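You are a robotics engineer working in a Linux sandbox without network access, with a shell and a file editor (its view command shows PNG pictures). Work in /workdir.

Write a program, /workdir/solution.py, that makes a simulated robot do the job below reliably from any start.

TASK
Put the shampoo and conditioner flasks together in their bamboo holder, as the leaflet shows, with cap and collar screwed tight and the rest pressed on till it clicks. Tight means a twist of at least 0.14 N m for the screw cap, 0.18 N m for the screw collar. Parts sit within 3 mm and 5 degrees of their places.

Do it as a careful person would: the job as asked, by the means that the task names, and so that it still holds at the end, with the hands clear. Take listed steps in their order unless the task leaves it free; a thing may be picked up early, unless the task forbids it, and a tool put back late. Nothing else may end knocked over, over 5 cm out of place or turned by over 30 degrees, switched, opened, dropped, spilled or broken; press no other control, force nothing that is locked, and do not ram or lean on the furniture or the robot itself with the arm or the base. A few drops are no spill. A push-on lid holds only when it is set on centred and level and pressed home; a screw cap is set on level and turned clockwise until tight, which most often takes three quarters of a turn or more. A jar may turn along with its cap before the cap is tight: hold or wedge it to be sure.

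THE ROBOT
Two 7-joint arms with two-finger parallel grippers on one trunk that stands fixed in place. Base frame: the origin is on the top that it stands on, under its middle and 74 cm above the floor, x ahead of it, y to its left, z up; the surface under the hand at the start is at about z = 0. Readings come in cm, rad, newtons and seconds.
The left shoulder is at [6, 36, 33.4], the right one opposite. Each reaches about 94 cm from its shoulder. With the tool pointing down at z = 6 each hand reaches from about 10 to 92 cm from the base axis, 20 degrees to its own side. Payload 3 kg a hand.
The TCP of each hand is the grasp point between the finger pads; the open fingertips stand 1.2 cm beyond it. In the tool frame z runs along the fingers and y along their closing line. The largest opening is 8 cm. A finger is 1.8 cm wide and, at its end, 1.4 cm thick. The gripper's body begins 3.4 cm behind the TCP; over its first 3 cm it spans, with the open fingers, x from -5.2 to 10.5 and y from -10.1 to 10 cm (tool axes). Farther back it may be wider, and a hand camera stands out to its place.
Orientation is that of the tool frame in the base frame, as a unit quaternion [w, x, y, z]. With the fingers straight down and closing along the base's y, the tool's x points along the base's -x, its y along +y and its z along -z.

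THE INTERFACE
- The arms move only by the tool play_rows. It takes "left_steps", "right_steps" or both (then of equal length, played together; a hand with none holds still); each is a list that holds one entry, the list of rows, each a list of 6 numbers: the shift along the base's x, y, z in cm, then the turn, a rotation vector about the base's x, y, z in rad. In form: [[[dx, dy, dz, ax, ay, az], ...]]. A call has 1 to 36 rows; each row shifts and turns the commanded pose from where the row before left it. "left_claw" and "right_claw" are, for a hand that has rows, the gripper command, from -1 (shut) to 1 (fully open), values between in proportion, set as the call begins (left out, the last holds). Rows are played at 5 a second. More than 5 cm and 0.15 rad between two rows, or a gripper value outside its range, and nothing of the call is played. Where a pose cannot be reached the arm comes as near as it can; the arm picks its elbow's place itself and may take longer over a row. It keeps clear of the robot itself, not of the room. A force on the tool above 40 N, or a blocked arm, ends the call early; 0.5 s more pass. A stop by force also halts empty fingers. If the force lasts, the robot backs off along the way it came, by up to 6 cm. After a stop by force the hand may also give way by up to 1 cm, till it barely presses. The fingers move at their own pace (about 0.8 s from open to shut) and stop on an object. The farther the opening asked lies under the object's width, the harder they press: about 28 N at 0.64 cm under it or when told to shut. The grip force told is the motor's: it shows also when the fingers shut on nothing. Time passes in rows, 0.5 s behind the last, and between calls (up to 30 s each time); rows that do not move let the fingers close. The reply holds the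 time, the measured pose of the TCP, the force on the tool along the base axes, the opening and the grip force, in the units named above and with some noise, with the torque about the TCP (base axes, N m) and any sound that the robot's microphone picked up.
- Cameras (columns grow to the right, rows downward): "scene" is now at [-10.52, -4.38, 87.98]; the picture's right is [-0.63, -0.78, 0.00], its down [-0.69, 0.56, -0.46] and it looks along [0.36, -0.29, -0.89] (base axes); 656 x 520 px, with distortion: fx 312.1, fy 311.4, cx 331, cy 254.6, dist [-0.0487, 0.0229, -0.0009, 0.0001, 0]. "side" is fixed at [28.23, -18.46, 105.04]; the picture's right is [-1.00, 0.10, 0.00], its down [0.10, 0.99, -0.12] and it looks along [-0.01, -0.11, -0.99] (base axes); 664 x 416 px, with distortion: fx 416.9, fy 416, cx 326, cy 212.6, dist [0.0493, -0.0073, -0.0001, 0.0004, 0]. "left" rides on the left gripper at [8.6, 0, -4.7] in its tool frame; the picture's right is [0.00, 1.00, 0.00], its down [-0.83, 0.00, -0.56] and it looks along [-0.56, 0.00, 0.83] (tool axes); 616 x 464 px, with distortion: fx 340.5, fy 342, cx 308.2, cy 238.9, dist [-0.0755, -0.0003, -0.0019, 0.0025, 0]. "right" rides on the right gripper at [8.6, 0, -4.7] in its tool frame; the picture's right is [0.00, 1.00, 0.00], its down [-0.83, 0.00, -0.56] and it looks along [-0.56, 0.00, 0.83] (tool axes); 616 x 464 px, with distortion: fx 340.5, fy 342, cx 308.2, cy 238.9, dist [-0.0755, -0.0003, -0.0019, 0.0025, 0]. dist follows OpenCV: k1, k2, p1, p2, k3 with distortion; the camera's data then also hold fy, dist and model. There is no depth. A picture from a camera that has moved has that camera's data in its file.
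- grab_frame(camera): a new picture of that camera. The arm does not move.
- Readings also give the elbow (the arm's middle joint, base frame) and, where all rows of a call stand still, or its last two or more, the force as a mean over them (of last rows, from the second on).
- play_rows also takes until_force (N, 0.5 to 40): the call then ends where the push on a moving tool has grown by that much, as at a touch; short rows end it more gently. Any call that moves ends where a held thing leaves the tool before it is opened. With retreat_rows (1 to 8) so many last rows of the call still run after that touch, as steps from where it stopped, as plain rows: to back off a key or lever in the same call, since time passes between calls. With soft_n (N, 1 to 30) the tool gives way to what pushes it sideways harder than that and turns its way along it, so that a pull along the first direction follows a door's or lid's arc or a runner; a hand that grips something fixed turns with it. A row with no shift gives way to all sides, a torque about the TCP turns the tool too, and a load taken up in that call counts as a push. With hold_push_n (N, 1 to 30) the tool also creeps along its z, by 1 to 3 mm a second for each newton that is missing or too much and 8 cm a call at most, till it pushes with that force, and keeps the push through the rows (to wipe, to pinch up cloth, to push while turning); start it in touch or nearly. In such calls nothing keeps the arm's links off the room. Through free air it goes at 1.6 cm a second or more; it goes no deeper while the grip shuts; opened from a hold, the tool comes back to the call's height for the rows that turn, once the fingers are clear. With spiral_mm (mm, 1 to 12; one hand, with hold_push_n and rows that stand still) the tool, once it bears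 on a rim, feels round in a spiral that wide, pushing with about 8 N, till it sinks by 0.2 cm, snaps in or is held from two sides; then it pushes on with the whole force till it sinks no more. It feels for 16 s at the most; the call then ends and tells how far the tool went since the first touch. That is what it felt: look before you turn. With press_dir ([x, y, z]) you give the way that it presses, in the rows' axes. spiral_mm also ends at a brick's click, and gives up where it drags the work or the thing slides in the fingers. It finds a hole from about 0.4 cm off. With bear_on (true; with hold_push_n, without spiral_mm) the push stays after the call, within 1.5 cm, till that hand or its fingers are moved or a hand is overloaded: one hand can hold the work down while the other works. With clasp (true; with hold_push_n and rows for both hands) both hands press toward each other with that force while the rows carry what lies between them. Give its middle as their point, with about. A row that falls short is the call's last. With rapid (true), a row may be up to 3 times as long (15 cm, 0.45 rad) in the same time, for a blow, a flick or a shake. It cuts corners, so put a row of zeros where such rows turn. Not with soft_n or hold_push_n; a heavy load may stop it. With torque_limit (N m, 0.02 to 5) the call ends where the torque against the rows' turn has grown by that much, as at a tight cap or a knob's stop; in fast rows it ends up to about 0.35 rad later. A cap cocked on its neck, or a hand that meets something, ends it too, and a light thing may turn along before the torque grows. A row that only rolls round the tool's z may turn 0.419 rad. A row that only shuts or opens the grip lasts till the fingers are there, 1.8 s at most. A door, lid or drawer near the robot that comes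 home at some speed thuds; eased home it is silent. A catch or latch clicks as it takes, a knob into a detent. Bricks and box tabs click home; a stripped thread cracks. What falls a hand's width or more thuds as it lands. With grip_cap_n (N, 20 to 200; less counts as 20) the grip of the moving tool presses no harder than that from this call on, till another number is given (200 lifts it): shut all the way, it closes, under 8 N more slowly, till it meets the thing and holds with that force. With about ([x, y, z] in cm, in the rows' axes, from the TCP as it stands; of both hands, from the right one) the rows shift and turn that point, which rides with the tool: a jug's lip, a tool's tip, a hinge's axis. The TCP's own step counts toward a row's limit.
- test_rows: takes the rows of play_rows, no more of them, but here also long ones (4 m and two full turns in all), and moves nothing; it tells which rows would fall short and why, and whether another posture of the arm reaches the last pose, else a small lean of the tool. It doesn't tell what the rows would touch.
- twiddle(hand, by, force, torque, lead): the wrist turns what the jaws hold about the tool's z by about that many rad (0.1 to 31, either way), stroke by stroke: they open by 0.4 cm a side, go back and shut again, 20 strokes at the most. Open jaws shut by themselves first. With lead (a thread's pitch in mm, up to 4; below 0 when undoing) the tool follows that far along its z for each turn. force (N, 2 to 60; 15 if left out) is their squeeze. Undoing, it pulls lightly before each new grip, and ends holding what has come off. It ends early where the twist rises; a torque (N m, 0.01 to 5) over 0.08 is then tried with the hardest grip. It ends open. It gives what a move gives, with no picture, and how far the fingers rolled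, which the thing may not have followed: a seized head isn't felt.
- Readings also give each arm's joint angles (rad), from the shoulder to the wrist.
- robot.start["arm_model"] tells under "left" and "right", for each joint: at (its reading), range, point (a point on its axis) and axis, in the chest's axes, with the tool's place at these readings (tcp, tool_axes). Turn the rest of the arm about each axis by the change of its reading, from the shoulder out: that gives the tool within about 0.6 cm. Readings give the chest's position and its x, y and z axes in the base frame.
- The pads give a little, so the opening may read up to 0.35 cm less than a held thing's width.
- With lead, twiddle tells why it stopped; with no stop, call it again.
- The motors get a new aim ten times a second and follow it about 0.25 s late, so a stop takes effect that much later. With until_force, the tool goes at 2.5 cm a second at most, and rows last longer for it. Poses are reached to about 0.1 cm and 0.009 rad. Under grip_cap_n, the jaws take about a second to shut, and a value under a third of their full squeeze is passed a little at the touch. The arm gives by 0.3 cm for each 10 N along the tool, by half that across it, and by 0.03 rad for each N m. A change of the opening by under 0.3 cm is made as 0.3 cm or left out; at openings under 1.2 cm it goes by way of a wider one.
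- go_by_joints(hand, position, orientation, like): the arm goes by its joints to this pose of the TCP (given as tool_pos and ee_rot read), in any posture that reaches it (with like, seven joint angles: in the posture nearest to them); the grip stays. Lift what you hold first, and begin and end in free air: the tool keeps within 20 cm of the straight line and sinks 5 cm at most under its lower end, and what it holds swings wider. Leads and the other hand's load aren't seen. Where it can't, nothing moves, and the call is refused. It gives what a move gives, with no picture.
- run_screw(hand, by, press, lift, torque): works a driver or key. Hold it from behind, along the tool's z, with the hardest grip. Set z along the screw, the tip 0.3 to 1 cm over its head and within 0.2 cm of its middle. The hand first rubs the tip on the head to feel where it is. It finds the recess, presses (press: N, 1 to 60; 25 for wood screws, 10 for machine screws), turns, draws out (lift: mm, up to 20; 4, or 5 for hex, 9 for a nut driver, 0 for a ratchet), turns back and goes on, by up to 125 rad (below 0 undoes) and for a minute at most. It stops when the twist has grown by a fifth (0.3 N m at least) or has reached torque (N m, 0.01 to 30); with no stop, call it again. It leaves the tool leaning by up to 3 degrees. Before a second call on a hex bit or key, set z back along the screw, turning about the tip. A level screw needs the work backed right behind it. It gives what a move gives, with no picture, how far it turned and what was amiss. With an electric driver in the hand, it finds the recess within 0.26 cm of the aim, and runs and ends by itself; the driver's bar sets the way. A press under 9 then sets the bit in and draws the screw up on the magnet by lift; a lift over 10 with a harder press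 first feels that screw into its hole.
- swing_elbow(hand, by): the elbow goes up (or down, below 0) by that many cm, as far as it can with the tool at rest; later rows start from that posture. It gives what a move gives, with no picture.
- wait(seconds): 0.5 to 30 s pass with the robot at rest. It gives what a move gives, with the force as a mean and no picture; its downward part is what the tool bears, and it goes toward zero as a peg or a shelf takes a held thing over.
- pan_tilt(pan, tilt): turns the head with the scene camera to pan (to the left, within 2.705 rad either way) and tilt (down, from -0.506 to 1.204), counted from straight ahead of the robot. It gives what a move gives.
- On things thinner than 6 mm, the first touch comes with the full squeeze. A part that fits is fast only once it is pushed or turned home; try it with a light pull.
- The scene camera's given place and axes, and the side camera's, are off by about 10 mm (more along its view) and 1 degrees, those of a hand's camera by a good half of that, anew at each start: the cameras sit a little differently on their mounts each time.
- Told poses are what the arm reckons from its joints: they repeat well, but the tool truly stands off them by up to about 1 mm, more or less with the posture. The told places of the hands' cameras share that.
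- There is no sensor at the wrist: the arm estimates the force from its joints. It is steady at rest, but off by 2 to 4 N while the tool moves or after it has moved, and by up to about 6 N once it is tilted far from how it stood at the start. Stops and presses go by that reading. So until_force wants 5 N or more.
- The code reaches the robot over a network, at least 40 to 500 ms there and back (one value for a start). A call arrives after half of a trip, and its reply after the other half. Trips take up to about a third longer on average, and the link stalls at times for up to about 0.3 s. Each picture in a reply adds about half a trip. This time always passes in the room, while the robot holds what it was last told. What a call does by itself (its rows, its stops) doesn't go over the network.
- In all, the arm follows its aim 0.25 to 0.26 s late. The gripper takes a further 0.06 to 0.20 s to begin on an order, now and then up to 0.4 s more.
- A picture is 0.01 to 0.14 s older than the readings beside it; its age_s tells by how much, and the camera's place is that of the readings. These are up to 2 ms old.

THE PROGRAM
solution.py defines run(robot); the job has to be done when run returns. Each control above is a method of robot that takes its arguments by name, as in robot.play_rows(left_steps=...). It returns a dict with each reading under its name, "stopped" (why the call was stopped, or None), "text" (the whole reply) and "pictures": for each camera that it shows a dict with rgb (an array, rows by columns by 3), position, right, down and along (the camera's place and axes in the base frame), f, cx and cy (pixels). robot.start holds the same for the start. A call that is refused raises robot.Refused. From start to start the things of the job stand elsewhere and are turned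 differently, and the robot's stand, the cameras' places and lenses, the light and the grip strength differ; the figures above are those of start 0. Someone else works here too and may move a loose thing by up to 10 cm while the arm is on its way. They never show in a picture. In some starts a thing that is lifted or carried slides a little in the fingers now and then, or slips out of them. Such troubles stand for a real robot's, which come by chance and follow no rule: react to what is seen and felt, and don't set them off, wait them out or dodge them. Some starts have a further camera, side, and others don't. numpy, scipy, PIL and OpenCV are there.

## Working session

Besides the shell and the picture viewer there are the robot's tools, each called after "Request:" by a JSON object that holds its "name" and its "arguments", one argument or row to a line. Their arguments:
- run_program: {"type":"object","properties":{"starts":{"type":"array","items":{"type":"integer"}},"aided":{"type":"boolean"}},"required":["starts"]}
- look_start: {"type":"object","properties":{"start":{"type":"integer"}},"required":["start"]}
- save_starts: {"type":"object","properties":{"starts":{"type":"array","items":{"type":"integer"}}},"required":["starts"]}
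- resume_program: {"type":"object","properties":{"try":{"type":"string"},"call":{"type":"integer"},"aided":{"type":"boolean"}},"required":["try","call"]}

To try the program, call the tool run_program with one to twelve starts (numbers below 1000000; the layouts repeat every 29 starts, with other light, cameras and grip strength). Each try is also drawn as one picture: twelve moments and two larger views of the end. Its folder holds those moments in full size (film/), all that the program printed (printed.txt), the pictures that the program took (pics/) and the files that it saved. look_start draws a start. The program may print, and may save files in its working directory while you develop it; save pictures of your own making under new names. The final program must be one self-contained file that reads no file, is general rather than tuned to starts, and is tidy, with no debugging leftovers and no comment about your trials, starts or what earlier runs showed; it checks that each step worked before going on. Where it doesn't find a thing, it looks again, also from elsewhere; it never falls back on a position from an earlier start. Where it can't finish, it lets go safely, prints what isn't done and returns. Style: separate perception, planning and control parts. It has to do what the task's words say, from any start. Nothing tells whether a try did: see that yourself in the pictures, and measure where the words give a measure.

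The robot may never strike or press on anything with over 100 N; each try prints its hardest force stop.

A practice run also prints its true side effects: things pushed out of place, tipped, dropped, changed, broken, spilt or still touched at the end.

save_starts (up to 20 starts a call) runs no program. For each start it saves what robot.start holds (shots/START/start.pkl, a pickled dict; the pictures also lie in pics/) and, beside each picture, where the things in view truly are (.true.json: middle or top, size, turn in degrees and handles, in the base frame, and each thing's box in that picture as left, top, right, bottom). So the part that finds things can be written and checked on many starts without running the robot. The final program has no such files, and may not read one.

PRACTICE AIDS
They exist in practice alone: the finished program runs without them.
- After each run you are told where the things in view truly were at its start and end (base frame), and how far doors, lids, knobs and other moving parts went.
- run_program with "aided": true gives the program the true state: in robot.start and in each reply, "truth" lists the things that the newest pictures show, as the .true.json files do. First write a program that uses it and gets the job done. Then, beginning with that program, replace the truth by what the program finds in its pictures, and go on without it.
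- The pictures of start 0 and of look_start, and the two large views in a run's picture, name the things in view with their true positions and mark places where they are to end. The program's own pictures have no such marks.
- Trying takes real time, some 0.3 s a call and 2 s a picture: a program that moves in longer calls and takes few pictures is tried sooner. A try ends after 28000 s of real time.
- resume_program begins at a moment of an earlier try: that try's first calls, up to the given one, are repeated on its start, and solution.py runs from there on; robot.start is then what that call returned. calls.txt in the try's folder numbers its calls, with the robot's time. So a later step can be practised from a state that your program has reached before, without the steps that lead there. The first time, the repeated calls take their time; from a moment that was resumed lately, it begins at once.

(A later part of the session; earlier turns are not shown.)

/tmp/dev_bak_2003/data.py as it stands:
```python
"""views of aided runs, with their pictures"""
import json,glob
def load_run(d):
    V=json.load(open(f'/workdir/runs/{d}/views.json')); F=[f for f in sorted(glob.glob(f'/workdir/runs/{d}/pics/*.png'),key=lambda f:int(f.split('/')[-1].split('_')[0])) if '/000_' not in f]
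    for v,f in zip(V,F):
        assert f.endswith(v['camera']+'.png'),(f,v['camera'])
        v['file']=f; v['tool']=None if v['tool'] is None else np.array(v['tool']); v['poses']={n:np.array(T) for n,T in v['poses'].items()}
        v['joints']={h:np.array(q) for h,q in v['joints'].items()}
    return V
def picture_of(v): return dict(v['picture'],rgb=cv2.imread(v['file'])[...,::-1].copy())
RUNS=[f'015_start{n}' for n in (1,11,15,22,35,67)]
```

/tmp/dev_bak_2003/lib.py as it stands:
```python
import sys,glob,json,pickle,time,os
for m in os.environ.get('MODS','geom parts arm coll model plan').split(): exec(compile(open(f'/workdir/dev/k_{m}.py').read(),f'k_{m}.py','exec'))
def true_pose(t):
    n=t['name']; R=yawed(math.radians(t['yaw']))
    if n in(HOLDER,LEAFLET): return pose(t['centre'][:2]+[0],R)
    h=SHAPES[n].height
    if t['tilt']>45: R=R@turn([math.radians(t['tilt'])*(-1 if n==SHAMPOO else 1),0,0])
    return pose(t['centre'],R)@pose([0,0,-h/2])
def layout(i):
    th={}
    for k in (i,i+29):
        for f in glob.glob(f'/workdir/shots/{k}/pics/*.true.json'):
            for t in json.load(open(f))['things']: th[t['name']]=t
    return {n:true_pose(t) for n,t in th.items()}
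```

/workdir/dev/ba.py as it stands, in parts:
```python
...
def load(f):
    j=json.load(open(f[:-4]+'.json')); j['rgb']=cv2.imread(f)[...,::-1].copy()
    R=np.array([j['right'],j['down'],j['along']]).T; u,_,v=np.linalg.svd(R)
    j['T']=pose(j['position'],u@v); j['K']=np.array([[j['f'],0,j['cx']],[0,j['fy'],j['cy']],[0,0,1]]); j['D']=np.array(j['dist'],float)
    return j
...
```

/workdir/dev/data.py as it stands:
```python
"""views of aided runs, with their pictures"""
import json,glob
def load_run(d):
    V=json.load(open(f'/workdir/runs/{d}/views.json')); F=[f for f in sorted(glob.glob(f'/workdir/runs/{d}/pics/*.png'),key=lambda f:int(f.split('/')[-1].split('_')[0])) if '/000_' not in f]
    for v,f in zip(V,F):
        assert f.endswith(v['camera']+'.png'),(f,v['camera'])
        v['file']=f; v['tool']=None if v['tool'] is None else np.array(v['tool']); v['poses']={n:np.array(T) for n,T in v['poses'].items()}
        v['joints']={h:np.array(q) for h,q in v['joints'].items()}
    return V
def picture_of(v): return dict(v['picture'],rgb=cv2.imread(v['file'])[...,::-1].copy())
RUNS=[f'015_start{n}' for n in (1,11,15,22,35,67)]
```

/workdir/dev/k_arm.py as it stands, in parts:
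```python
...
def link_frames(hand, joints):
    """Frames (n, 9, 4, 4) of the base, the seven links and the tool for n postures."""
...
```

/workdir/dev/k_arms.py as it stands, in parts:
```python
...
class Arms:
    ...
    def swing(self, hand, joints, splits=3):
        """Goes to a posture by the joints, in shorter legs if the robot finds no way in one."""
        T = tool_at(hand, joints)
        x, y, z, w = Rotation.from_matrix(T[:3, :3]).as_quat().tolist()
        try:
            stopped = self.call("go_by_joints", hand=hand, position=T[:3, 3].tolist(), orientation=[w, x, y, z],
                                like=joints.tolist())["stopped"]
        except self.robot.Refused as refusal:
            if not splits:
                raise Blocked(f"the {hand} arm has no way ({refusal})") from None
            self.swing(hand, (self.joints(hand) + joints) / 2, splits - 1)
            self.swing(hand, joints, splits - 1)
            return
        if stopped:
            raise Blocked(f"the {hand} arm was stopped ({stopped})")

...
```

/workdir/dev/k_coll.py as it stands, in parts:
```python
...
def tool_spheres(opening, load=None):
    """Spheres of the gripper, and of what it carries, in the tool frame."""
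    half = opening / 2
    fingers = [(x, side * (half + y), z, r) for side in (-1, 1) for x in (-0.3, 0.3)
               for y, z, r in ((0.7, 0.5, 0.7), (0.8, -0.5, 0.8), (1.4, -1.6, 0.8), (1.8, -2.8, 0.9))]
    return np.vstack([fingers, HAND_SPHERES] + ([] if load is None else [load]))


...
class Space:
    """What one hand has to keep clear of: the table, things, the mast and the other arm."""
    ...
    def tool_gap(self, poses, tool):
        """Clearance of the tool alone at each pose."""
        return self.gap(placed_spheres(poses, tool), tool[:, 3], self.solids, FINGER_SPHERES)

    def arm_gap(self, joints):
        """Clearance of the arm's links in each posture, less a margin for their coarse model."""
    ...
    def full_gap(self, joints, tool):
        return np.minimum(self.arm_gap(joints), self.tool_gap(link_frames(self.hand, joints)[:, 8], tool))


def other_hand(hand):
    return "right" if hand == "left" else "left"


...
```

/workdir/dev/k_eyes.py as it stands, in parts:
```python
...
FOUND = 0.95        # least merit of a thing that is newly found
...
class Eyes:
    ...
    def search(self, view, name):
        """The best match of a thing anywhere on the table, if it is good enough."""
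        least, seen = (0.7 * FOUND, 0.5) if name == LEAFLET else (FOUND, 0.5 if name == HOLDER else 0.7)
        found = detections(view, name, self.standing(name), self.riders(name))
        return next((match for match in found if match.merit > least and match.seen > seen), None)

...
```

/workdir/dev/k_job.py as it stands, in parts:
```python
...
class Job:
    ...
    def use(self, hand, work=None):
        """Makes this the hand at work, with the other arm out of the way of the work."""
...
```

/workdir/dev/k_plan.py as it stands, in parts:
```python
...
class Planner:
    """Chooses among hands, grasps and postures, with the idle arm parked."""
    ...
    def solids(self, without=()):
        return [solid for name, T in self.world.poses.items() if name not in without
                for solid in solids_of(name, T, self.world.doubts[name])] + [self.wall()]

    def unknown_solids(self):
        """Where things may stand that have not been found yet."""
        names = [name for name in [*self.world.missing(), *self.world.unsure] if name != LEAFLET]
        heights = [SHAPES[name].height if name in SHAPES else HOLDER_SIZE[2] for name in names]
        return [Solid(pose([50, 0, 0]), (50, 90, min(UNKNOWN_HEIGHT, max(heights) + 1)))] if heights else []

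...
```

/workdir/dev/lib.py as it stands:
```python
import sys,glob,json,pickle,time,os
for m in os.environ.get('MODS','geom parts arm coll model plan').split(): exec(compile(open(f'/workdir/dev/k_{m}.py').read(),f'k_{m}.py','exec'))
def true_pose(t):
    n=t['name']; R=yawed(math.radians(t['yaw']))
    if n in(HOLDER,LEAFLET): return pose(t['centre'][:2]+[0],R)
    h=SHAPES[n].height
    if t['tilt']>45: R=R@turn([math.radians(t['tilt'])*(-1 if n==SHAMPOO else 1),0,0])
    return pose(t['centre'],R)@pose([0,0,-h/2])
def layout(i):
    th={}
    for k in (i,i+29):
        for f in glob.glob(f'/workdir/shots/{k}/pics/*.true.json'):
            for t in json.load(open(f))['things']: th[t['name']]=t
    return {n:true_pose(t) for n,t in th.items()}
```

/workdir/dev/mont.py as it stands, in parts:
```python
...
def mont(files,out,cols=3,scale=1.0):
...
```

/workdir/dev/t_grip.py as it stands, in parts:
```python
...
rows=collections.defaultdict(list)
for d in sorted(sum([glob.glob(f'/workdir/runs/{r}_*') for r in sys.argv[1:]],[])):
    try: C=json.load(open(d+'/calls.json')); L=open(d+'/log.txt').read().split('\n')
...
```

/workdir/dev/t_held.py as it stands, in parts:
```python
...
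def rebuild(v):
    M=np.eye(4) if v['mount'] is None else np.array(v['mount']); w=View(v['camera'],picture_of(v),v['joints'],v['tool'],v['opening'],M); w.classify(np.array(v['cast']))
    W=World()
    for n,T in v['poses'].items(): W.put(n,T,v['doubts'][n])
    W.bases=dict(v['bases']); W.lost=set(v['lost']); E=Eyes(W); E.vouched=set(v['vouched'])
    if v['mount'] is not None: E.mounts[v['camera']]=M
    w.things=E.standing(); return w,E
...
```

```bash
cd /workdir && sed -n 1,45p dev/t_held.py; python3 - <<'E'
import json,numpy as np
C=json.load(open('/workdir/runs/020_start145/calls.json'))
for i in (429,430,441,442,443,444,445,446,447,449,450,451): print(i,C[i][1].get('position') and np.round(C[i][1]['position'],1),np.round(C[i][1]['like'],2))
print(C[429][2]['stopped']); print(C[451][2]['stopped'])
E
```

```text
exec(open('/workdir/dev/vis.py').read())
def rebuild(v):
    M=np.eye(4) if v['mount'] is None else np.array(v['mount']); w=View(v['camera'],picture_of(v),v['joints'],v['tool'],v['opening'],M); w.classify(np.array(v['cast']))
    W=World()
    for n,T in v['poses'].items(): W.put(n,T,v['doubts'][n])
    W.bases=dict(v['bases']); W.lost=set(v['lost']); E=Eyes(W); E.vouched=set(v['vouched'])
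    if v['mount'] is not None: E.mounts[v['camera']]=M
    w.things=E.standing(); return w,E
def crop(w,name,T,poses,size=420,text=''):
    p=w.project(apply(T,SHAPES[name].hull))[0] if isinstance(w.project(apply(T,SHAPES[name].hull)),tuple) else w.project(apply(T,SHAPES[name].hull))
    p=p[np.isfinite(p).all(1)]; lo=np.clip(p.min(0)-25,0,None).astype(int); hi=np.minimum(p.max(0)+25,w.image.shape[1::-1]).astype(int)
    im=overlay(w,poses,3,box=(*lo,*hi)); k=size/max(im.shape[:2]); im=cv2.resize(im,None,fx=k,fy=k,interpolation=cv2.INTER_AREA)
    out=np.zeros((size,size,3),np.uint8); out[:im.shape[0],:im.shape[1]]=im[:size,:size]; cv2.putText(out,text,(4,14),0,.45,(0,255,255),1); return out
if __name__=='__main__':
    ims=[]
    for a in sys.argv[1:]:
        run,i=a.split(':'); v=load_run(run)[int(i)]; w,E=rebuild(v); n=v['held']; T0=E.world.poses[n]; T=E.locate_held(w,n)
        ims+=[crop(w,n,T0,{n:T0},text=a+' prior'),crop(w,n,T0,{n:T if T is not None else T0},text='fit')]
    mont(ims,'/tmp/m.png',4 if len(ims)>2 else 2,1)
429 [ 7.1 -7.2 20.5] [ 0.65 -0.44  0.68  2.76  0.64  1.28  0.33]
430 [ 57.8 -41.4  19.5] [ 0.08  0.12 -0.19  2.31  0.03  0.71  0.39]
441 [ 9.7 -3.9 17.1] [-0.23  0.43  1.64  2.54 -0.41  0.93 -2.43]
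442 [21.8  7.2 12.1] [-0.39 -0.29  1.51  2.69  0.45  0.89 -1.35]
443 [ 9.7 -3.9 17.1] [-0.23  0.43  1.64  2.54 -0.41  0.93 -2.43]
444 [15.1  1.9 13.5] [-0.3   0.09  1.57  2.62 -0.01  0.9  -1.87]
445 [18.3  4.6 12.5] [-0.34 -0.08  1.53  2.66  0.2   0.89 -1.59]
446 [15.1  1.9 13.5] [-0.3   0.09  1.57  2.62 -0.01  0.9  -1.87]
447 [ 9.7 -3.9 17.1] [-0.23  0.43  1.64  2.54 -0.41  0.93 -2.43]
449 [26.7  3.8 51.4] [ 1.   -0.6   0.    2.2   0.    1.45 -0.8 ]
450 [24.5 -1.6 24. ] [ 0.38 -0.1   0.82  2.37 -0.19  1.18 -1.62]
451 [17.7 -1.8 16.1] [ 0.07  0.15  1.24  2.45 -0.29  1.05 -2.03]
stopped (right hand): the force on the tool passed its limit at 40 N (the readings are from after the stop); the commanded pose is now the measured one
stopped (left hand): the force on the tool passed its limit at 132 N (the readings are from after the stop); the commanded pose is now the measured one
```

```bash
cd /workdir && cat dev/vis.py | head -40; cat > /tmp/a.py <<'E'
exec(open('/workdir/dev/t_held.py').read().split("if __name__")[0])
import json
V=load_run('020_start145'); C=json.load(open('/workdir/runs/020_start145/calls.json'))
v=[x for x in V if x['call']==427][0]
w,E=rebuild(v); W=E.world; P=Planner(W)
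print({n:T[:3,3].round(1).tolist() for n,T in W.poses.items()},W.lost)
a=np.array(C[428][2]['right_joint angles']); b=np.array(C[429][1]['like']); s=np.array(C[429][2]['right_joint angles'])
way=np.linspace(a,b,21); sp=Space('right',P.solids()+P.unknown_solids(),np.array(C[428][2]['left_joint angles'])); t=tool_spheres(5.11)
F=link_frames('right',way)[:,8]
for q,f,g,h in zip(way,F,sp.arm_gap(way),sp.tool_gap(F,t)): print(f[:3,3].round(1),round(g,1),round(h,1))
print('stop',s,(s-a)/(b-a),sp.arm_gap(s),sp.tool_gap(link_frames('right',s)[:,8],t))
E
python3 /tmp/a.py
```

```text
import os; os.environ.setdefault('OMP_NUM_THREADS','1'); os.environ.setdefault('MODS','geom parts arm coll model view fit see eyes plan')
exec(open('/workdir/dev/lib.py').read()); exec(open('/workdir/dev/data.py').read())
sys.path.insert(0,'/workdir/dev'); from mont import mont
np.set_printoptions(suppress=True,linewidth=170,precision=3)
TINT=np.array([(255,255,255),(255,255,0),(255,0,255),(0,140,255),(0,255,255),(120,220,220),(0,60,120),(128,128,128),(0,255,0)])
def overlay(view,poses,s=1,gamma=.7,sides=False,box=None,text=''):
    im=(255*(view.image[...,::-1]/255)**gamma).astype(np.uint8); im=cv2.resize(im,None,fx=s,fy=s,interpolation=cv2.INTER_CUBIC)
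    b=cv2.resize(view.fingers,None,fx=s,fy=s,interpolation=cv2.INTER_NEAREST); im[cv2.Canny(b*255,1,1)>0]=(0,0,255)
    for n,T in poses.items():
        o=view.outline({n:T},poses)
        for p,nn,l,c in zip(o.pixels,o.normals,o.lengths,o.colours):
            t=np.array([nn[1],-nn[0]])*l*.25; P=lambda q:tuple((((q+.5)*s-.5)*16).astype(int).tolist())
            cv2.line(im,P(p-t),P(p+t),(0,255,0),1,cv2.LINE_AA,4)
            if sides:
                for k,sg in((0,-2),(1,2)):
                    if c[k]>=0: cv2.circle(im,P(p+sg*nn),12,TINT[c[k]].tolist(),-1,8,4)
    if box is not None: im=im[box[1]*s:box[3]*s,box[0]*s:box[2]*s].copy()
    cv2.putText(im,text,(4,16),0,.5,(0,255,255),1)
    return im
CASTS={}
def make_view(v,M=np.eye(4)):
    w=View(v['camera'],picture_of(v),v['joints'],v['tool'],v['opening'],M); c=w.cast(); L=CASTS.setdefault((v['file'].split('/')[-3],v['camera']),[])
    if c is not None: L.append(c)
    w.classify(np.median(L,0) if L else np.zeros(3)); return w
def classmap(w): return np.clip(w.odds[...,:7]@np.array([(255,255,255),(255,255,0),(255,0,255),(0,100,255),(0,255,255),(0,160,0),(60,20,20)]),0,255).astype(np.uint8)
def shot(n,cam='scene'):
    s=pickle.load(open(f'/workdir/shots/{n}/start.pkl','rb')); w=View(cam,s['pictures'][cam],{h:np.array(s[h+'_joint angles']) for h in HANDS},None,None); c=w.cast(); w.classify(c); return w
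def truth_poses(v):
    """poses by the truth; None where the axis is unknown"""
    P={}
    for n,t in v['truth'].items():
        if n not in MODELS: continue
        if n==v['held']: T=v['poses'][n]; P[n]=shifted(T,np.array(t['centre'])-middle_of(n,T))
        elif n in SHAPES and t['tilt']>8 and (SHAPES[n].round or abs(t['tilt']-90)>5): continue
        else:
            P[n]=true_pose(t)
            if t['tilt']<3 and P[n][2,3]<.2: P[n][2,3]=0
    return P
{'leaflet': [60.0, -1.6, -0.0], 'flask holder': [29.8, -22.0, 0.0], 'shampoo flask': [26.5, -18.0, 1.3], 'conditioner flask': [33.7, -25.4, 1.3], 'tall flask top': [29.2, -42.3, 0.0], 'oval compartment': [26.5, -18.0, 14.0], 'inner vial': [33.7, -25.5, 12.8], 'screw cap': [26.5, -18.0, 15.2], 'neck plug': [26.5, -18.0, 15.5], 'nozzle insert': [33.8, -25.5, 16.9], 'screw collar': [33.8, -25.5, 15.2], 'short flask top': [11.6, 1.3, 0.0]} {'tall flask top'}
[ 33.7 -73.   18.4] 14.4 9.7
[ 37.4 -68.5  18.7] 14.2 9.9
[ 40.5 -63.7  19. ] 14.0 10.2
[ 43.  -58.7  19.4] 13.7 10.5
[ 44.7 -53.5  19.8] 13.5 10.8
[ 45.8 -48.3  20.2] 13.2 11.0
[ 46.1 -43.   20.6] 13.0 11.3
[ 45.9 -37.9  21. ] 12.7 11.5
[ 44.9 -33.   21.4] 12.5 9.1
[ 43.4 -28.3  21.7] 12.2 5.9
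[ 41.4 -24.   21.9] 11.9 4.5
[ 38.9 -20.1  22.1] 11.7 5.8
[ 36.  -16.6  22.2] 11.4 5.2
[ 32.7 -13.6  22.3] 11.1 5.1
[ 29.2 -11.2  22.3] 10.8 4.3
[25.5 -9.2 22.2] 10.3 3.4
[21.7 -7.8 22. ] 9.3 3.6
[17.9 -6.9 21.7] 8.7 3.2
[14.2 -6.5 21.4] 8.9 4.1
[10.5 -6.7 21. ] 6.8 6.4
[ 7.1 -7.2 20.5] 3.2 3.3
stop [ 0.419 -0.304  0.478  2.712  0.492  1.23  -0.52 ] [0.807 0.749 0.812 0.882 0.734 0.845 0.75 ] [6.9] [1.373]
```

```bash
cd /workdir && ls runs/020_start145/film | head -20; ls runs/020_start145/pics | sed -n '140,180p' | grep png | tr '\n' ' '; python3 - <<'E'
import json,glob,collections
# openings read with shut fingers
c=collections.Counter()
for d in glob.glob('/workdir/runs/0[12][0789]_*'):
    try: C=json.load(open(d+'/calls.json'))
    except Exception: continue
    for n,k,r in C:
        if isinstance(r,dict) and r.get('stopped') and 'held thing left' in r['stopped']:
            h='left' if 'left hand' in r['stopped'] else 'right'; c[r[h+'_opening']]+=1
print(sorted(c.items()))
E
```

```text
00_0s.png
01_40s.png
02_88s.png
03_114s.png
04_163s.png
05_231s.png
06_320s.png
07_489s.png
08_718s.png
09_840s.png
10_982s.png
11_1051s.png
400_left.png 405_left.png 410_left.png 413_left.png 425_left.png 434_left.png 440_left.png 443_left.png 450_left.png 452_left.png 457_right.png 459_right.png 462_right.png 467_left.png 469_left.png 474_right.png 478_right.png 484_left.png 487_left.png 496_left.png 503_left.png [(0.0, 22), (0.2, 1), (0.41, 1), (0.42, 1), (0.65, 1), (1.18, 1), (1.25, 1), (1.56, 1), (1.62, 1), (2.2, 1), (2.55, 1), (2.67, 1), (3.17, 1), (3.25, 1), (3.65, 1), (5.75, 1)]
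```

```bash
cd /workdir && cat > /tmp/a.py <<'E'
exec(open('/workdir/dev/vis.py').read())
V=load_run('020_start145')
ims=[]
for v in V:
    if v['call'] in (397,404,448,455,457) or 448<v['call']<456:
        im=picture_of(v)['rgb'][...,::-1].copy(); cv2.putText(im,str(v['call']),(5,20),0,.7,(0,255,255),2); ims.append(im)
mont(ims[:4],'/tmp/m.png',2,1)
E
python3 /tmp/a.py
```

```text
(no output)
```

View /tmp/m.png

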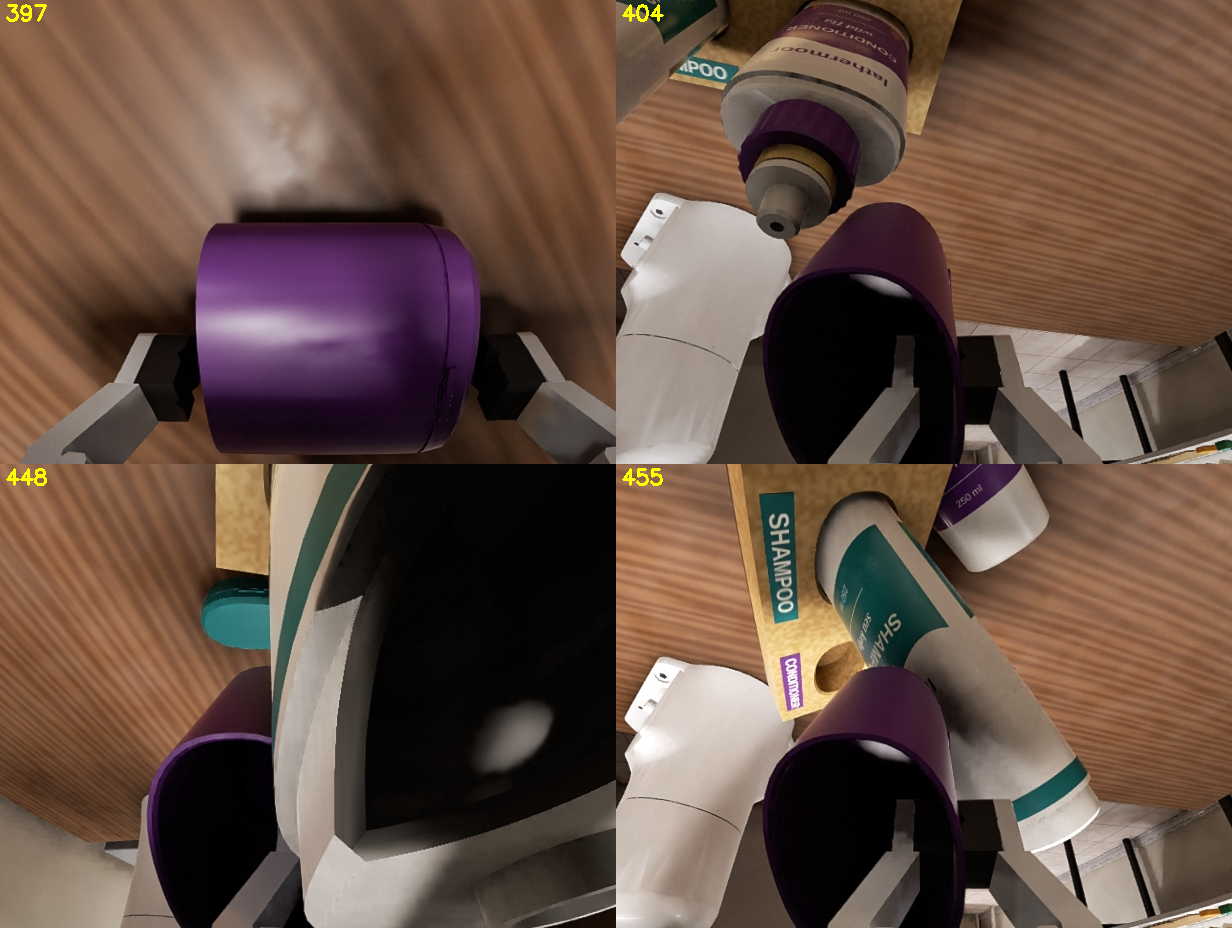

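```bash
cd /workdir && cat > dev/t_swing.py <<'E'
exec(open('/workdir/dev/vis.py').read())
import json,glob
R=[]
for d in sorted(sum([glob.glob(f'/workdir/runs/{r}_*') for r in sys.argv[1:]],[])):
    try: C=json.load(open(d+'/calls.json'))
    except Exception: continue
    last=C[0][2]; li=0
    for i,(n,k,r) in enumerate(C):
        if n=='go_by_joints':
            h=k['hand']; a=np.array(last[h+'_joint angles']); b=np.array(k['like']); P=link_frames(h,np.linspace(a,b,41))[:,8,:3,3]
            u=P[-1]-P[0]; s=np.clip((P-P[0])@u/max(u@u,1e-9),0,1); dev=np.linalg.norm(P-P[0]-s[:,None]*u,axis=1).max(); sink=min(P[0,2],P[-1,2])-P[:,2].min()
            length=np.linalg.norm(np.diff(P,axis=0),axis=1).sum()
            sp=Space(h,[],np.array(last[other_hand(h)+'_joint angles'])); g=sp.full_gap(np.linspace(a,b,21),tool_spheres(8)).min()
            ref=isinstance(r,str)
            R.append((d.split('/')[-1],i,np.abs(a-b).max(),length,dev,sink,g,np.nan if ref else r['t']-last['t'],ref,C[i-1][0]=='go_by_joints' and li==i-1,0 if ref else np.abs(np.array(r[h+'_joint angles'])-b).max(),np.abs(a-b)))
        if isinstance(r,dict) and 'left_joint angles' in r: last=r; li=i
pickle.dump(R,open('/tmp/sw.pkl','wb'))
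A=np.array([r[2:11] for r in R],float); dq,length,dev,sink,g,t,ref,cont,err=A.T
print(len(A),'swings; refused',ref.sum(),' dev>20:',(dev>20).sum(),'of which refused',ref[dev>20].sum(),' sink>5:',(sink>5).sum(),'refused',ref[sink>5].sum(),'other refused',ref[(dev<19)&(sink<4.5)].sum())
import matplotlib; matplotlib.use('Agg'); import matplotlib.pyplot as plt
f,ax=plt.subplots(1,2,figsize=(13,6)); m=cont>0
for sel,c in (((dev<19)&(sink<4.5),'k'),((dev>=19)|(sink>=4.5),'r')):
    ax[0].plot(dq[sel&m],t[sel&m],c+'.',ms=4); ax[1].plot(length[sel&m],t[sel&m],c+'.',ms=4)
plt.savefig('/tmp/m.png',dpi=80)
E
python3 dev/t_swing.py 017 018 019 020
```

```text
3158 swings; refused 49.0  dev>20: 82 of which refused 0.0  sink>5: 11 refused 1.0 other refused 48.0Traceback (most recent call last):
  File "/workdir/dev/t_swing.py", line 20, in <module>
    import matplotlib; matplotlib.use('Agg'); import matplotlib.pyplot as plt
    ^^^^^^^^^^^^^^^^^
ModuleNotFoundError: No module named 'matplotlib'
```

```bash
cd /workdir && sed -i '/^import matplotlib/,$d' dev/t_swing.py && cat > /tmp/a.py <<'E'
import pickle,numpy as np,cv2
R=pickle.load(open('/tmp/sw.pkl','rb'))
A=np.array([r[2:11] for r in R],float); dq,length,dev,sink,g,t,ref,cont,err=A.T
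m=(cont>0)&(ref==0)
im=np.full((500,1200,3),255,np.uint8)
for k in np.where(m)[0]:
    c=(0,0,255) if dev[k]>20 else (0,160,0) if sink[k]>5 else (0,0,0)
    cv2.circle(im,(int(dq[k]*100),int(490-t[k]*40)),2,c,-1); cv2.circle(im,(600+int(length[k]*4),int(490-t[k]*40)),2,c,-1)
cv2.imwrite('/tmp/m.png',im)
print(m.sum(),(m&(dev>20)).sum())
print('refused:'); 
for r in R:
    if r[8]: print(r[0][4:],r[1],np.round(r[2:7],1),end=' | ')
print(); print('end error',np.percentile(err[ref==0],[50,90,99,100]))
E
python3 /tmp/a.py
```

```text
949 75
refused:
start105 19 [ 1.3 25.1  0.9  0.   0.3] | start105 21 [ 0.7 10.4  0.5  0.   0.3] | start105 23 [0.3 4.6 0.2 0.  0.3] | start105 25 [0.2 2.1 0.  0.  0.3] | start11 267 [ 0.8  9.4  4.7  0.  11. ] | start22 22 [ 1.3 38.2  1.9  0.   5.3] | start22 24 [ 0.7 15.3  0.8  0.   7.8] | start22 27 [ 0.4 37.5  2.5  0.   0.4] | start22 29 [ 0.2 18.6  0.6  0.   0.4] | start22 31 [0.1 9.4 0.2 0.  0.4] | start22 33 [0.1 4.6 0.  0.  0.4] | start22 34 [0.1 4.6 0.  0.  0.4] | start22 35 [0.  2.3 0.  0.  1.5] | start22 37 [0.  1.1 0.  0.  1.5] | start22 39 [0.  0.5 0.  0.  1.5] | start22 40 [0.  2.8 0.  0.  0.4] | start22 41 [0.  1.4 0.  0.  1.1] | start22 42 [0.  0.7 0.  0.  1.4] | start22 44 [0.  0.2 0.  0.  1.4] | start22 45 [0.  2.3 0.  0.  0.4] | start22 46 [0.  1.2 0.  0.  0.9] | start22 47 [0.  0.6 0.  0.  1.2] | start22 48 [0.  0.3 0.  0.  1.3] | start22 49 [0.  2.3 0.  0.  0.4] | start22 50 [0.  1.2 0.  0.  0.9] | start22 51 [0.  0.6 0.  0.  1.2] | start22 52 [0.  0.3 0.  0.  1.3] | start22 53 [0.  2.3 0.  0.  0.4] | start22 54 [0.  1.2 0.  0.  0.9] | start22 55 [0.  0.6 0.  0.  1.2] | start22 56 [0.  0.3 0.  0.  1.3] | start22 57 [0.  2.3 0.  0.  0.4] | start22 58 [0.  1.2 0.  0.  0.9] | start22 59 [0.  0.6 0.  0.  1.2] | start22 60 [0.  0.3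 0.  0.  1.3] | start22 61 [0.  2.3 0.  0.  0.4] | start22 62 [0.  1.2 0.  0.  0.9] | start22 63 [0.  0.6 0.  0.  1.2] | start22 64 [0.  0.3 0.  0.  1.3] | start137 234 [ 1.4 17.   8.4  0.   9.6] | start145 441 [ 2.2 37.9  5.7  5.   0.9] | start145 443 [ 1.1 17.4  1.3  0.   3.2] | start145 444 [0.6 8.7 0.3 0.  5.3] | start145 449 [ 1.6 48.1 10.2  1.8  3. ] | start145 450 [ 0.8 19.5  4.5  1.8  3. ] | start146 183 [ 2.7 14.4  1.   0.   0.3] | start146 185 [1.3 6.1 0.2 0.  0.3] | start146 187 [0.7 2.8 0.  0.  0.3] | start146 189 [0.3 1.3 0.  0.  0.3] | 
end error [0.023      0.073      0.28061765 0.85460184]
```

View /tmp/m.png

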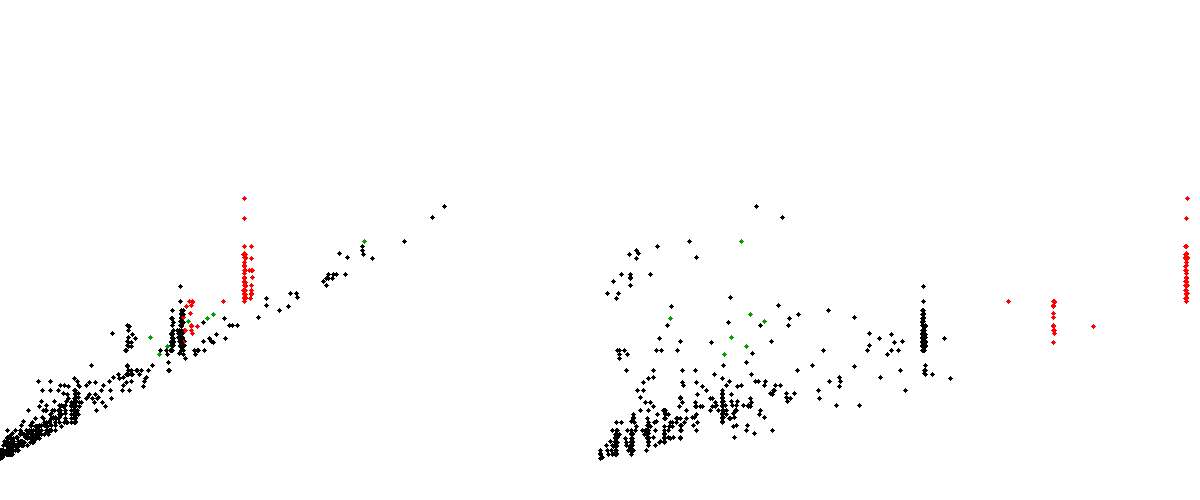

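```bash
cd /workdir && grep -n -B12 -A6 "neck plug: the left arm" runs/020_start149/log.txt | cut -c1-230; awk '/carry_out oval compartment/{f=1} f' runs/020_start149/log.txt | grep -v look_at | cut -c1-230 | head -30
```

```text
94-   v41 held conditioner flask by [-0. -0.  0.] [-0. -0. -0.] 
95-  #181 play_rows left {'until_force': 7.0} t=338.4 p=[48.36, 38.56, 16.56] F=[-0.8, -1.5, 2.0] o=6.63 stopped in row 6 TOUCH 
96-  #182 play_rows left {'hold_push_n': 10} t=340.0 p=[48.47, 38.56, 16.51] F=[-1.4, -1.4, 10.2] o=6.63  
97-   v42 sight flask holder by [ 0.72  0.45 -0.  ] 
98-   v42 held conditioner flask by [ 0.   -0.02  0.01] [-1.  0. -1.] 
99-   v43 sight flask holder by [-0.02 -0.02 -0.  ] 
100-   v43 held conditioner flask by [ 0.01  0.   -0.01] [-1.  0. -0.] 
101-  #203 play_rows left {'until_force': 7.0} t=373.5 p=[48.75, 39.42, 13.59] F=[-5.4, 1.4, 1.8] o=6.63 stopped in row 14 TOUCH 
102-#205 t=375.7 confirm conditioner flask
103-   v44 rise conditioner flask 0.1 
104-#206 t=375.7 carry_out neck plug left cost 2.2 lean 0 at [46.8 54.4  2.1] spot None
105-  #208 go_by_joints left {} t=380.2 p=[57.2, 41.16, 16.11] F=[-4.2, 1.6, 6.3] o=3.76 stopped (left hand): the force on the tool passed its limit at 40 N (the readings are from after the stop); the commanded pose is now the mea
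106:neck plug: the left arm was stopped (stopped (left hand): the force on the tool passed its limit at 40 N (the readings are from after the stop); the commanded pose is now the measured one)
107-#208 t=380.2 carry_out neck plug left cost 2.3 lean 0 at [46.8 54.4  2.1] spot None
108-   v45 sight neck plug by [-0.14 -0.06  0.01] 
109-  #215 play_rows left {'until_force': 14.0} t=393.8 p=[46.59, 54.39, 2.22] F=[-1.2, 1.1, 0.7] o=3.74  
110-   v46 sight neck plug by [ 0.01 -0.02 -0.06] 
111-#221 t=399.6 fit neck plug
112-   v47 sight shampoo flask by [-0.1   0.12 -0.  ] 
#393 t=769.7 carry_out oval compartment left cost 15.2 lean 15 at [43.2 16.1  2.7] spot [ 28.  -18.7   2.1]
   v73 sight oval compartment by [-0.08 -0.17  0.  ] 
  #399 play_rows left {'until_force': 14.0} t=787.0 p=[43.02, 16.03, 2.7] F=[-0.2, 0.1, 1.2] o=8.0  
   v74 sight oval compartment by [ 0.06 -0.01 -0.  ] 
#406 t=794.4 put_down 
  #412 play_rows left {} t=808.7 p=[27.98, -16.36, 26.67] F=[-2.0, 1.7, 0.6] o=3.65 stopped in row 6 (left hand): the held thing left the tool; the commanded pose is now the measured one ['heard: thud']
oval compartment: the oval compartment slipped out of the fingers
Stopped: the oval compartment is nowhere to be seen.
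#456 t=906.0 withdraw 
Not done: oval compartment, tall flask top, short flask top
cpu 105 robot time 906.8 views 81 calls 457 MB 268
```

View /workdir/runs/020_start149/film.png

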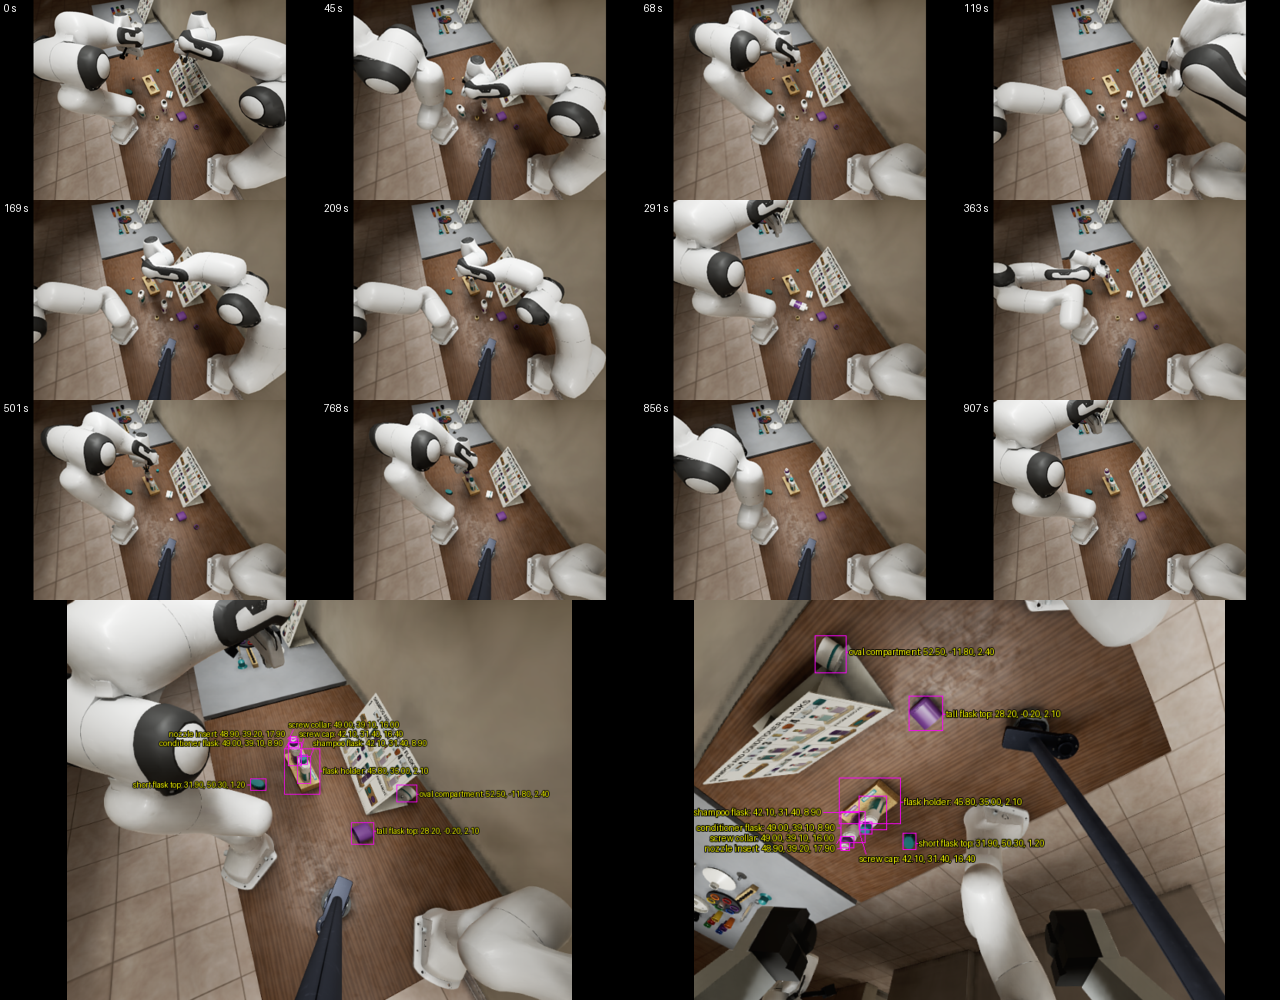

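```bash
cd /workdir && cat > dev/t_drop.py <<'E'
import json,glob,re,sys
import numpy as np
for d in sorted(sum([glob.glob(f'/workdir/runs/{r}_*') for r in sys.argv[1:]],[])):
    try: C=json.load(open(d+'/calls.json')); L=open(d+'/log.txt').read().split('\n')
    except Exception as e: continue
    n=0
    for j,l in enumerate(L):
        m=re.match(r'\s*#(\d+) ',l)
        if m: n=int(m[1])
        m=re.match(r'.*: the (.*) slipped out',l)
        if not m: continue
        name=m[1]; i=n
        while not(isinstance(C[i][2],dict) and 'left_tool_pos' in C[i][2]) : i-=1
        c,k,r=C[i]; h=k.get('hand') or ('left' if 'left_steps' in k else 'right'); p=np.array(r[h+'_tool_pos'])
        f=next((re.search(r'\[(.*?)\] tilt (\d+)',x) for x in L[j:] if 'found '+name in x),None)
        q=f and np.array(f[1].split(),float)
        what=[x for x in L[:j] if re.match(r'#\d+ t=\S+ (put_down|fit|carry_out)',x)][-1].split()[2]
        print(f"{d.split('/')[-1]:13s} {name:18s} {what:9s} z={p[2]:5.1f}",'NOT FOUND' if f is None else f"went {np.linalg.norm((q-p)[:2]):4.1f} to {q[:2].round()} tilt {f[2]}")
E
python3 dev/t_drop.py 017 018 019 020; awk '/oval compartment slipped/{f=1} f' runs/020_start149/log.txt | cut -c1-60 | tr '\n' ' '
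```

```text
018_start116  neck plug          carry_out z=  7.2 went  2.1 to [ 36. -12.] tilt 73
018_start116  neck plug          put_down  z= 13.3 went  6.0 to [ 43. -12.] tilt 180
018_start116  neck plug          put_down  z= 25.4 went  2.6 to [ 37. -11.] tilt 180
018_start116  nozzle insert      fit       z= 18.8 went  4.4 to [33. -7.] tilt 123
018_start116  oval compartment   fit       z=  7.6 went  0.2 to [27.  8.] tilt 0
018_start116  tall flask top     put_down  z=  9.0 went  1.6 to [ 31. -41.] tilt 180
018_start117  screw collar       fit       z= 13.8 went  0.5 to [ 41. -15.] tilt 0
018_start124  tall flask top     put_down  z= 15.4 went  6.1 to [30.  1.] tilt 90
018_start126  conditioner flask  put_down  z= 31.8 went 16.4 to [ 16. -17.] tilt 89
018_start126  conditioner flask  fit       z= 13.1 went  4.3 to [22.  2.] tilt 89
018_start126  screw collar       fit       z= 15.1 went  1.1 to [26. -2.] tilt 180
019_start129  tall flask top     put_down  z=  9.2 went  7.8 to [28. 10.] tilt 90
019_start129  tall flask top     put_down  z=  8.0 went  2.6 to [18.  9.] tilt 0
019_start129  tall flask top     fit       z= 22.9 went 18.0 to [34.  2.] tilt 90
019_start133  nozzle insert      put_down  z= 17.8 went 16.2 to [ 34. -11.] tilt 0
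019_start136  oval compartment   fit       z= 23.9 went 15.2 to [26. 21.] tilt 90
019_start137  shampoo flask      fit       z= 20.7 went  2.0 to [54. 30.] tilt 0
019_start137  screw collar       put_down  z=  6.7 went  1.0 to [34. 39.] tilt 0
019_start139  inner vial         put_down  z= 13.3 went  2.2 to [ 46. -13.] tilt 86
019_start139  oval compartment   fit       z=  7.9 went  0.4 to [17.  2.] tilt 0
019_start143  shampoo flask      fit       z= 17.1 went  0.1 to [45. 15.] tilt 0
020_start145  tall flask top     carry_out z=  5.0 NOT FOUND
020_start146  inner vial         put_down  z=  8.0 went  3.3 to [30.  5.] tilt 86
020_start146  inner vial         put_down  z=  6.6 went  5.1 to [29. 12.] tilt 86
020_start146  screw collar       fit       z= 22.8 went  1.0 to [ 40. -15.] tilt 0
020_start149  shampoo flask      fit       z= 18.0 went  1.8 to [29. 34.] tilt 0
020_start149  conditioner flask  fit       z= 20.1 went 13.4 to [20. 26.] tilt 89
020_start149  oval compartment   put_down  z= 26.7 NOT FOUND
oval compartment: the oval compartment slipped out of the fi #413 t=809.9 look_at  #415 t=811.9 look_at  #420 t=826.9 look_at  #420 t=826.9 look_at  #420 t=826.9 look_at  #423 t=833.2 look_at  #426 t=837.0 look_at  #428 t=840.6 look_at  #433 t=857.5 look_at  #433 t=857.5 look_at  #433 t=857.5 look_at  #436 t=863.8 look_at  #438 t=865.9 look_at  #438 t=865.9 look_at  #441 t=874.1 look_at  #441 t=874.1 look_at  #441 t=874.1 look_at  #444 t=880.5 look_at  #444 t=880.5 look_at  #444 t=880.5 look_at  #447 t=886.9 look_at  #447 t=886.9 look_at  #447 t=886.9 look_at  #450 t=893.2 look_at  #450 t=893.2 look_at  #450 t=893.2 look_at  #453 t=899.6 look_at  #453 t=899.6 look_at  #453 t=899.6 look_at  #456 t=906.0 look_at  Stopped: the oval compartment is nowhere to be seen. #456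 t=906.0 withdraw  Not done: oval compartment, tall flask top, short flask top cpu 105 robot time 906.8 views 81 calls 457 MB 268 
```

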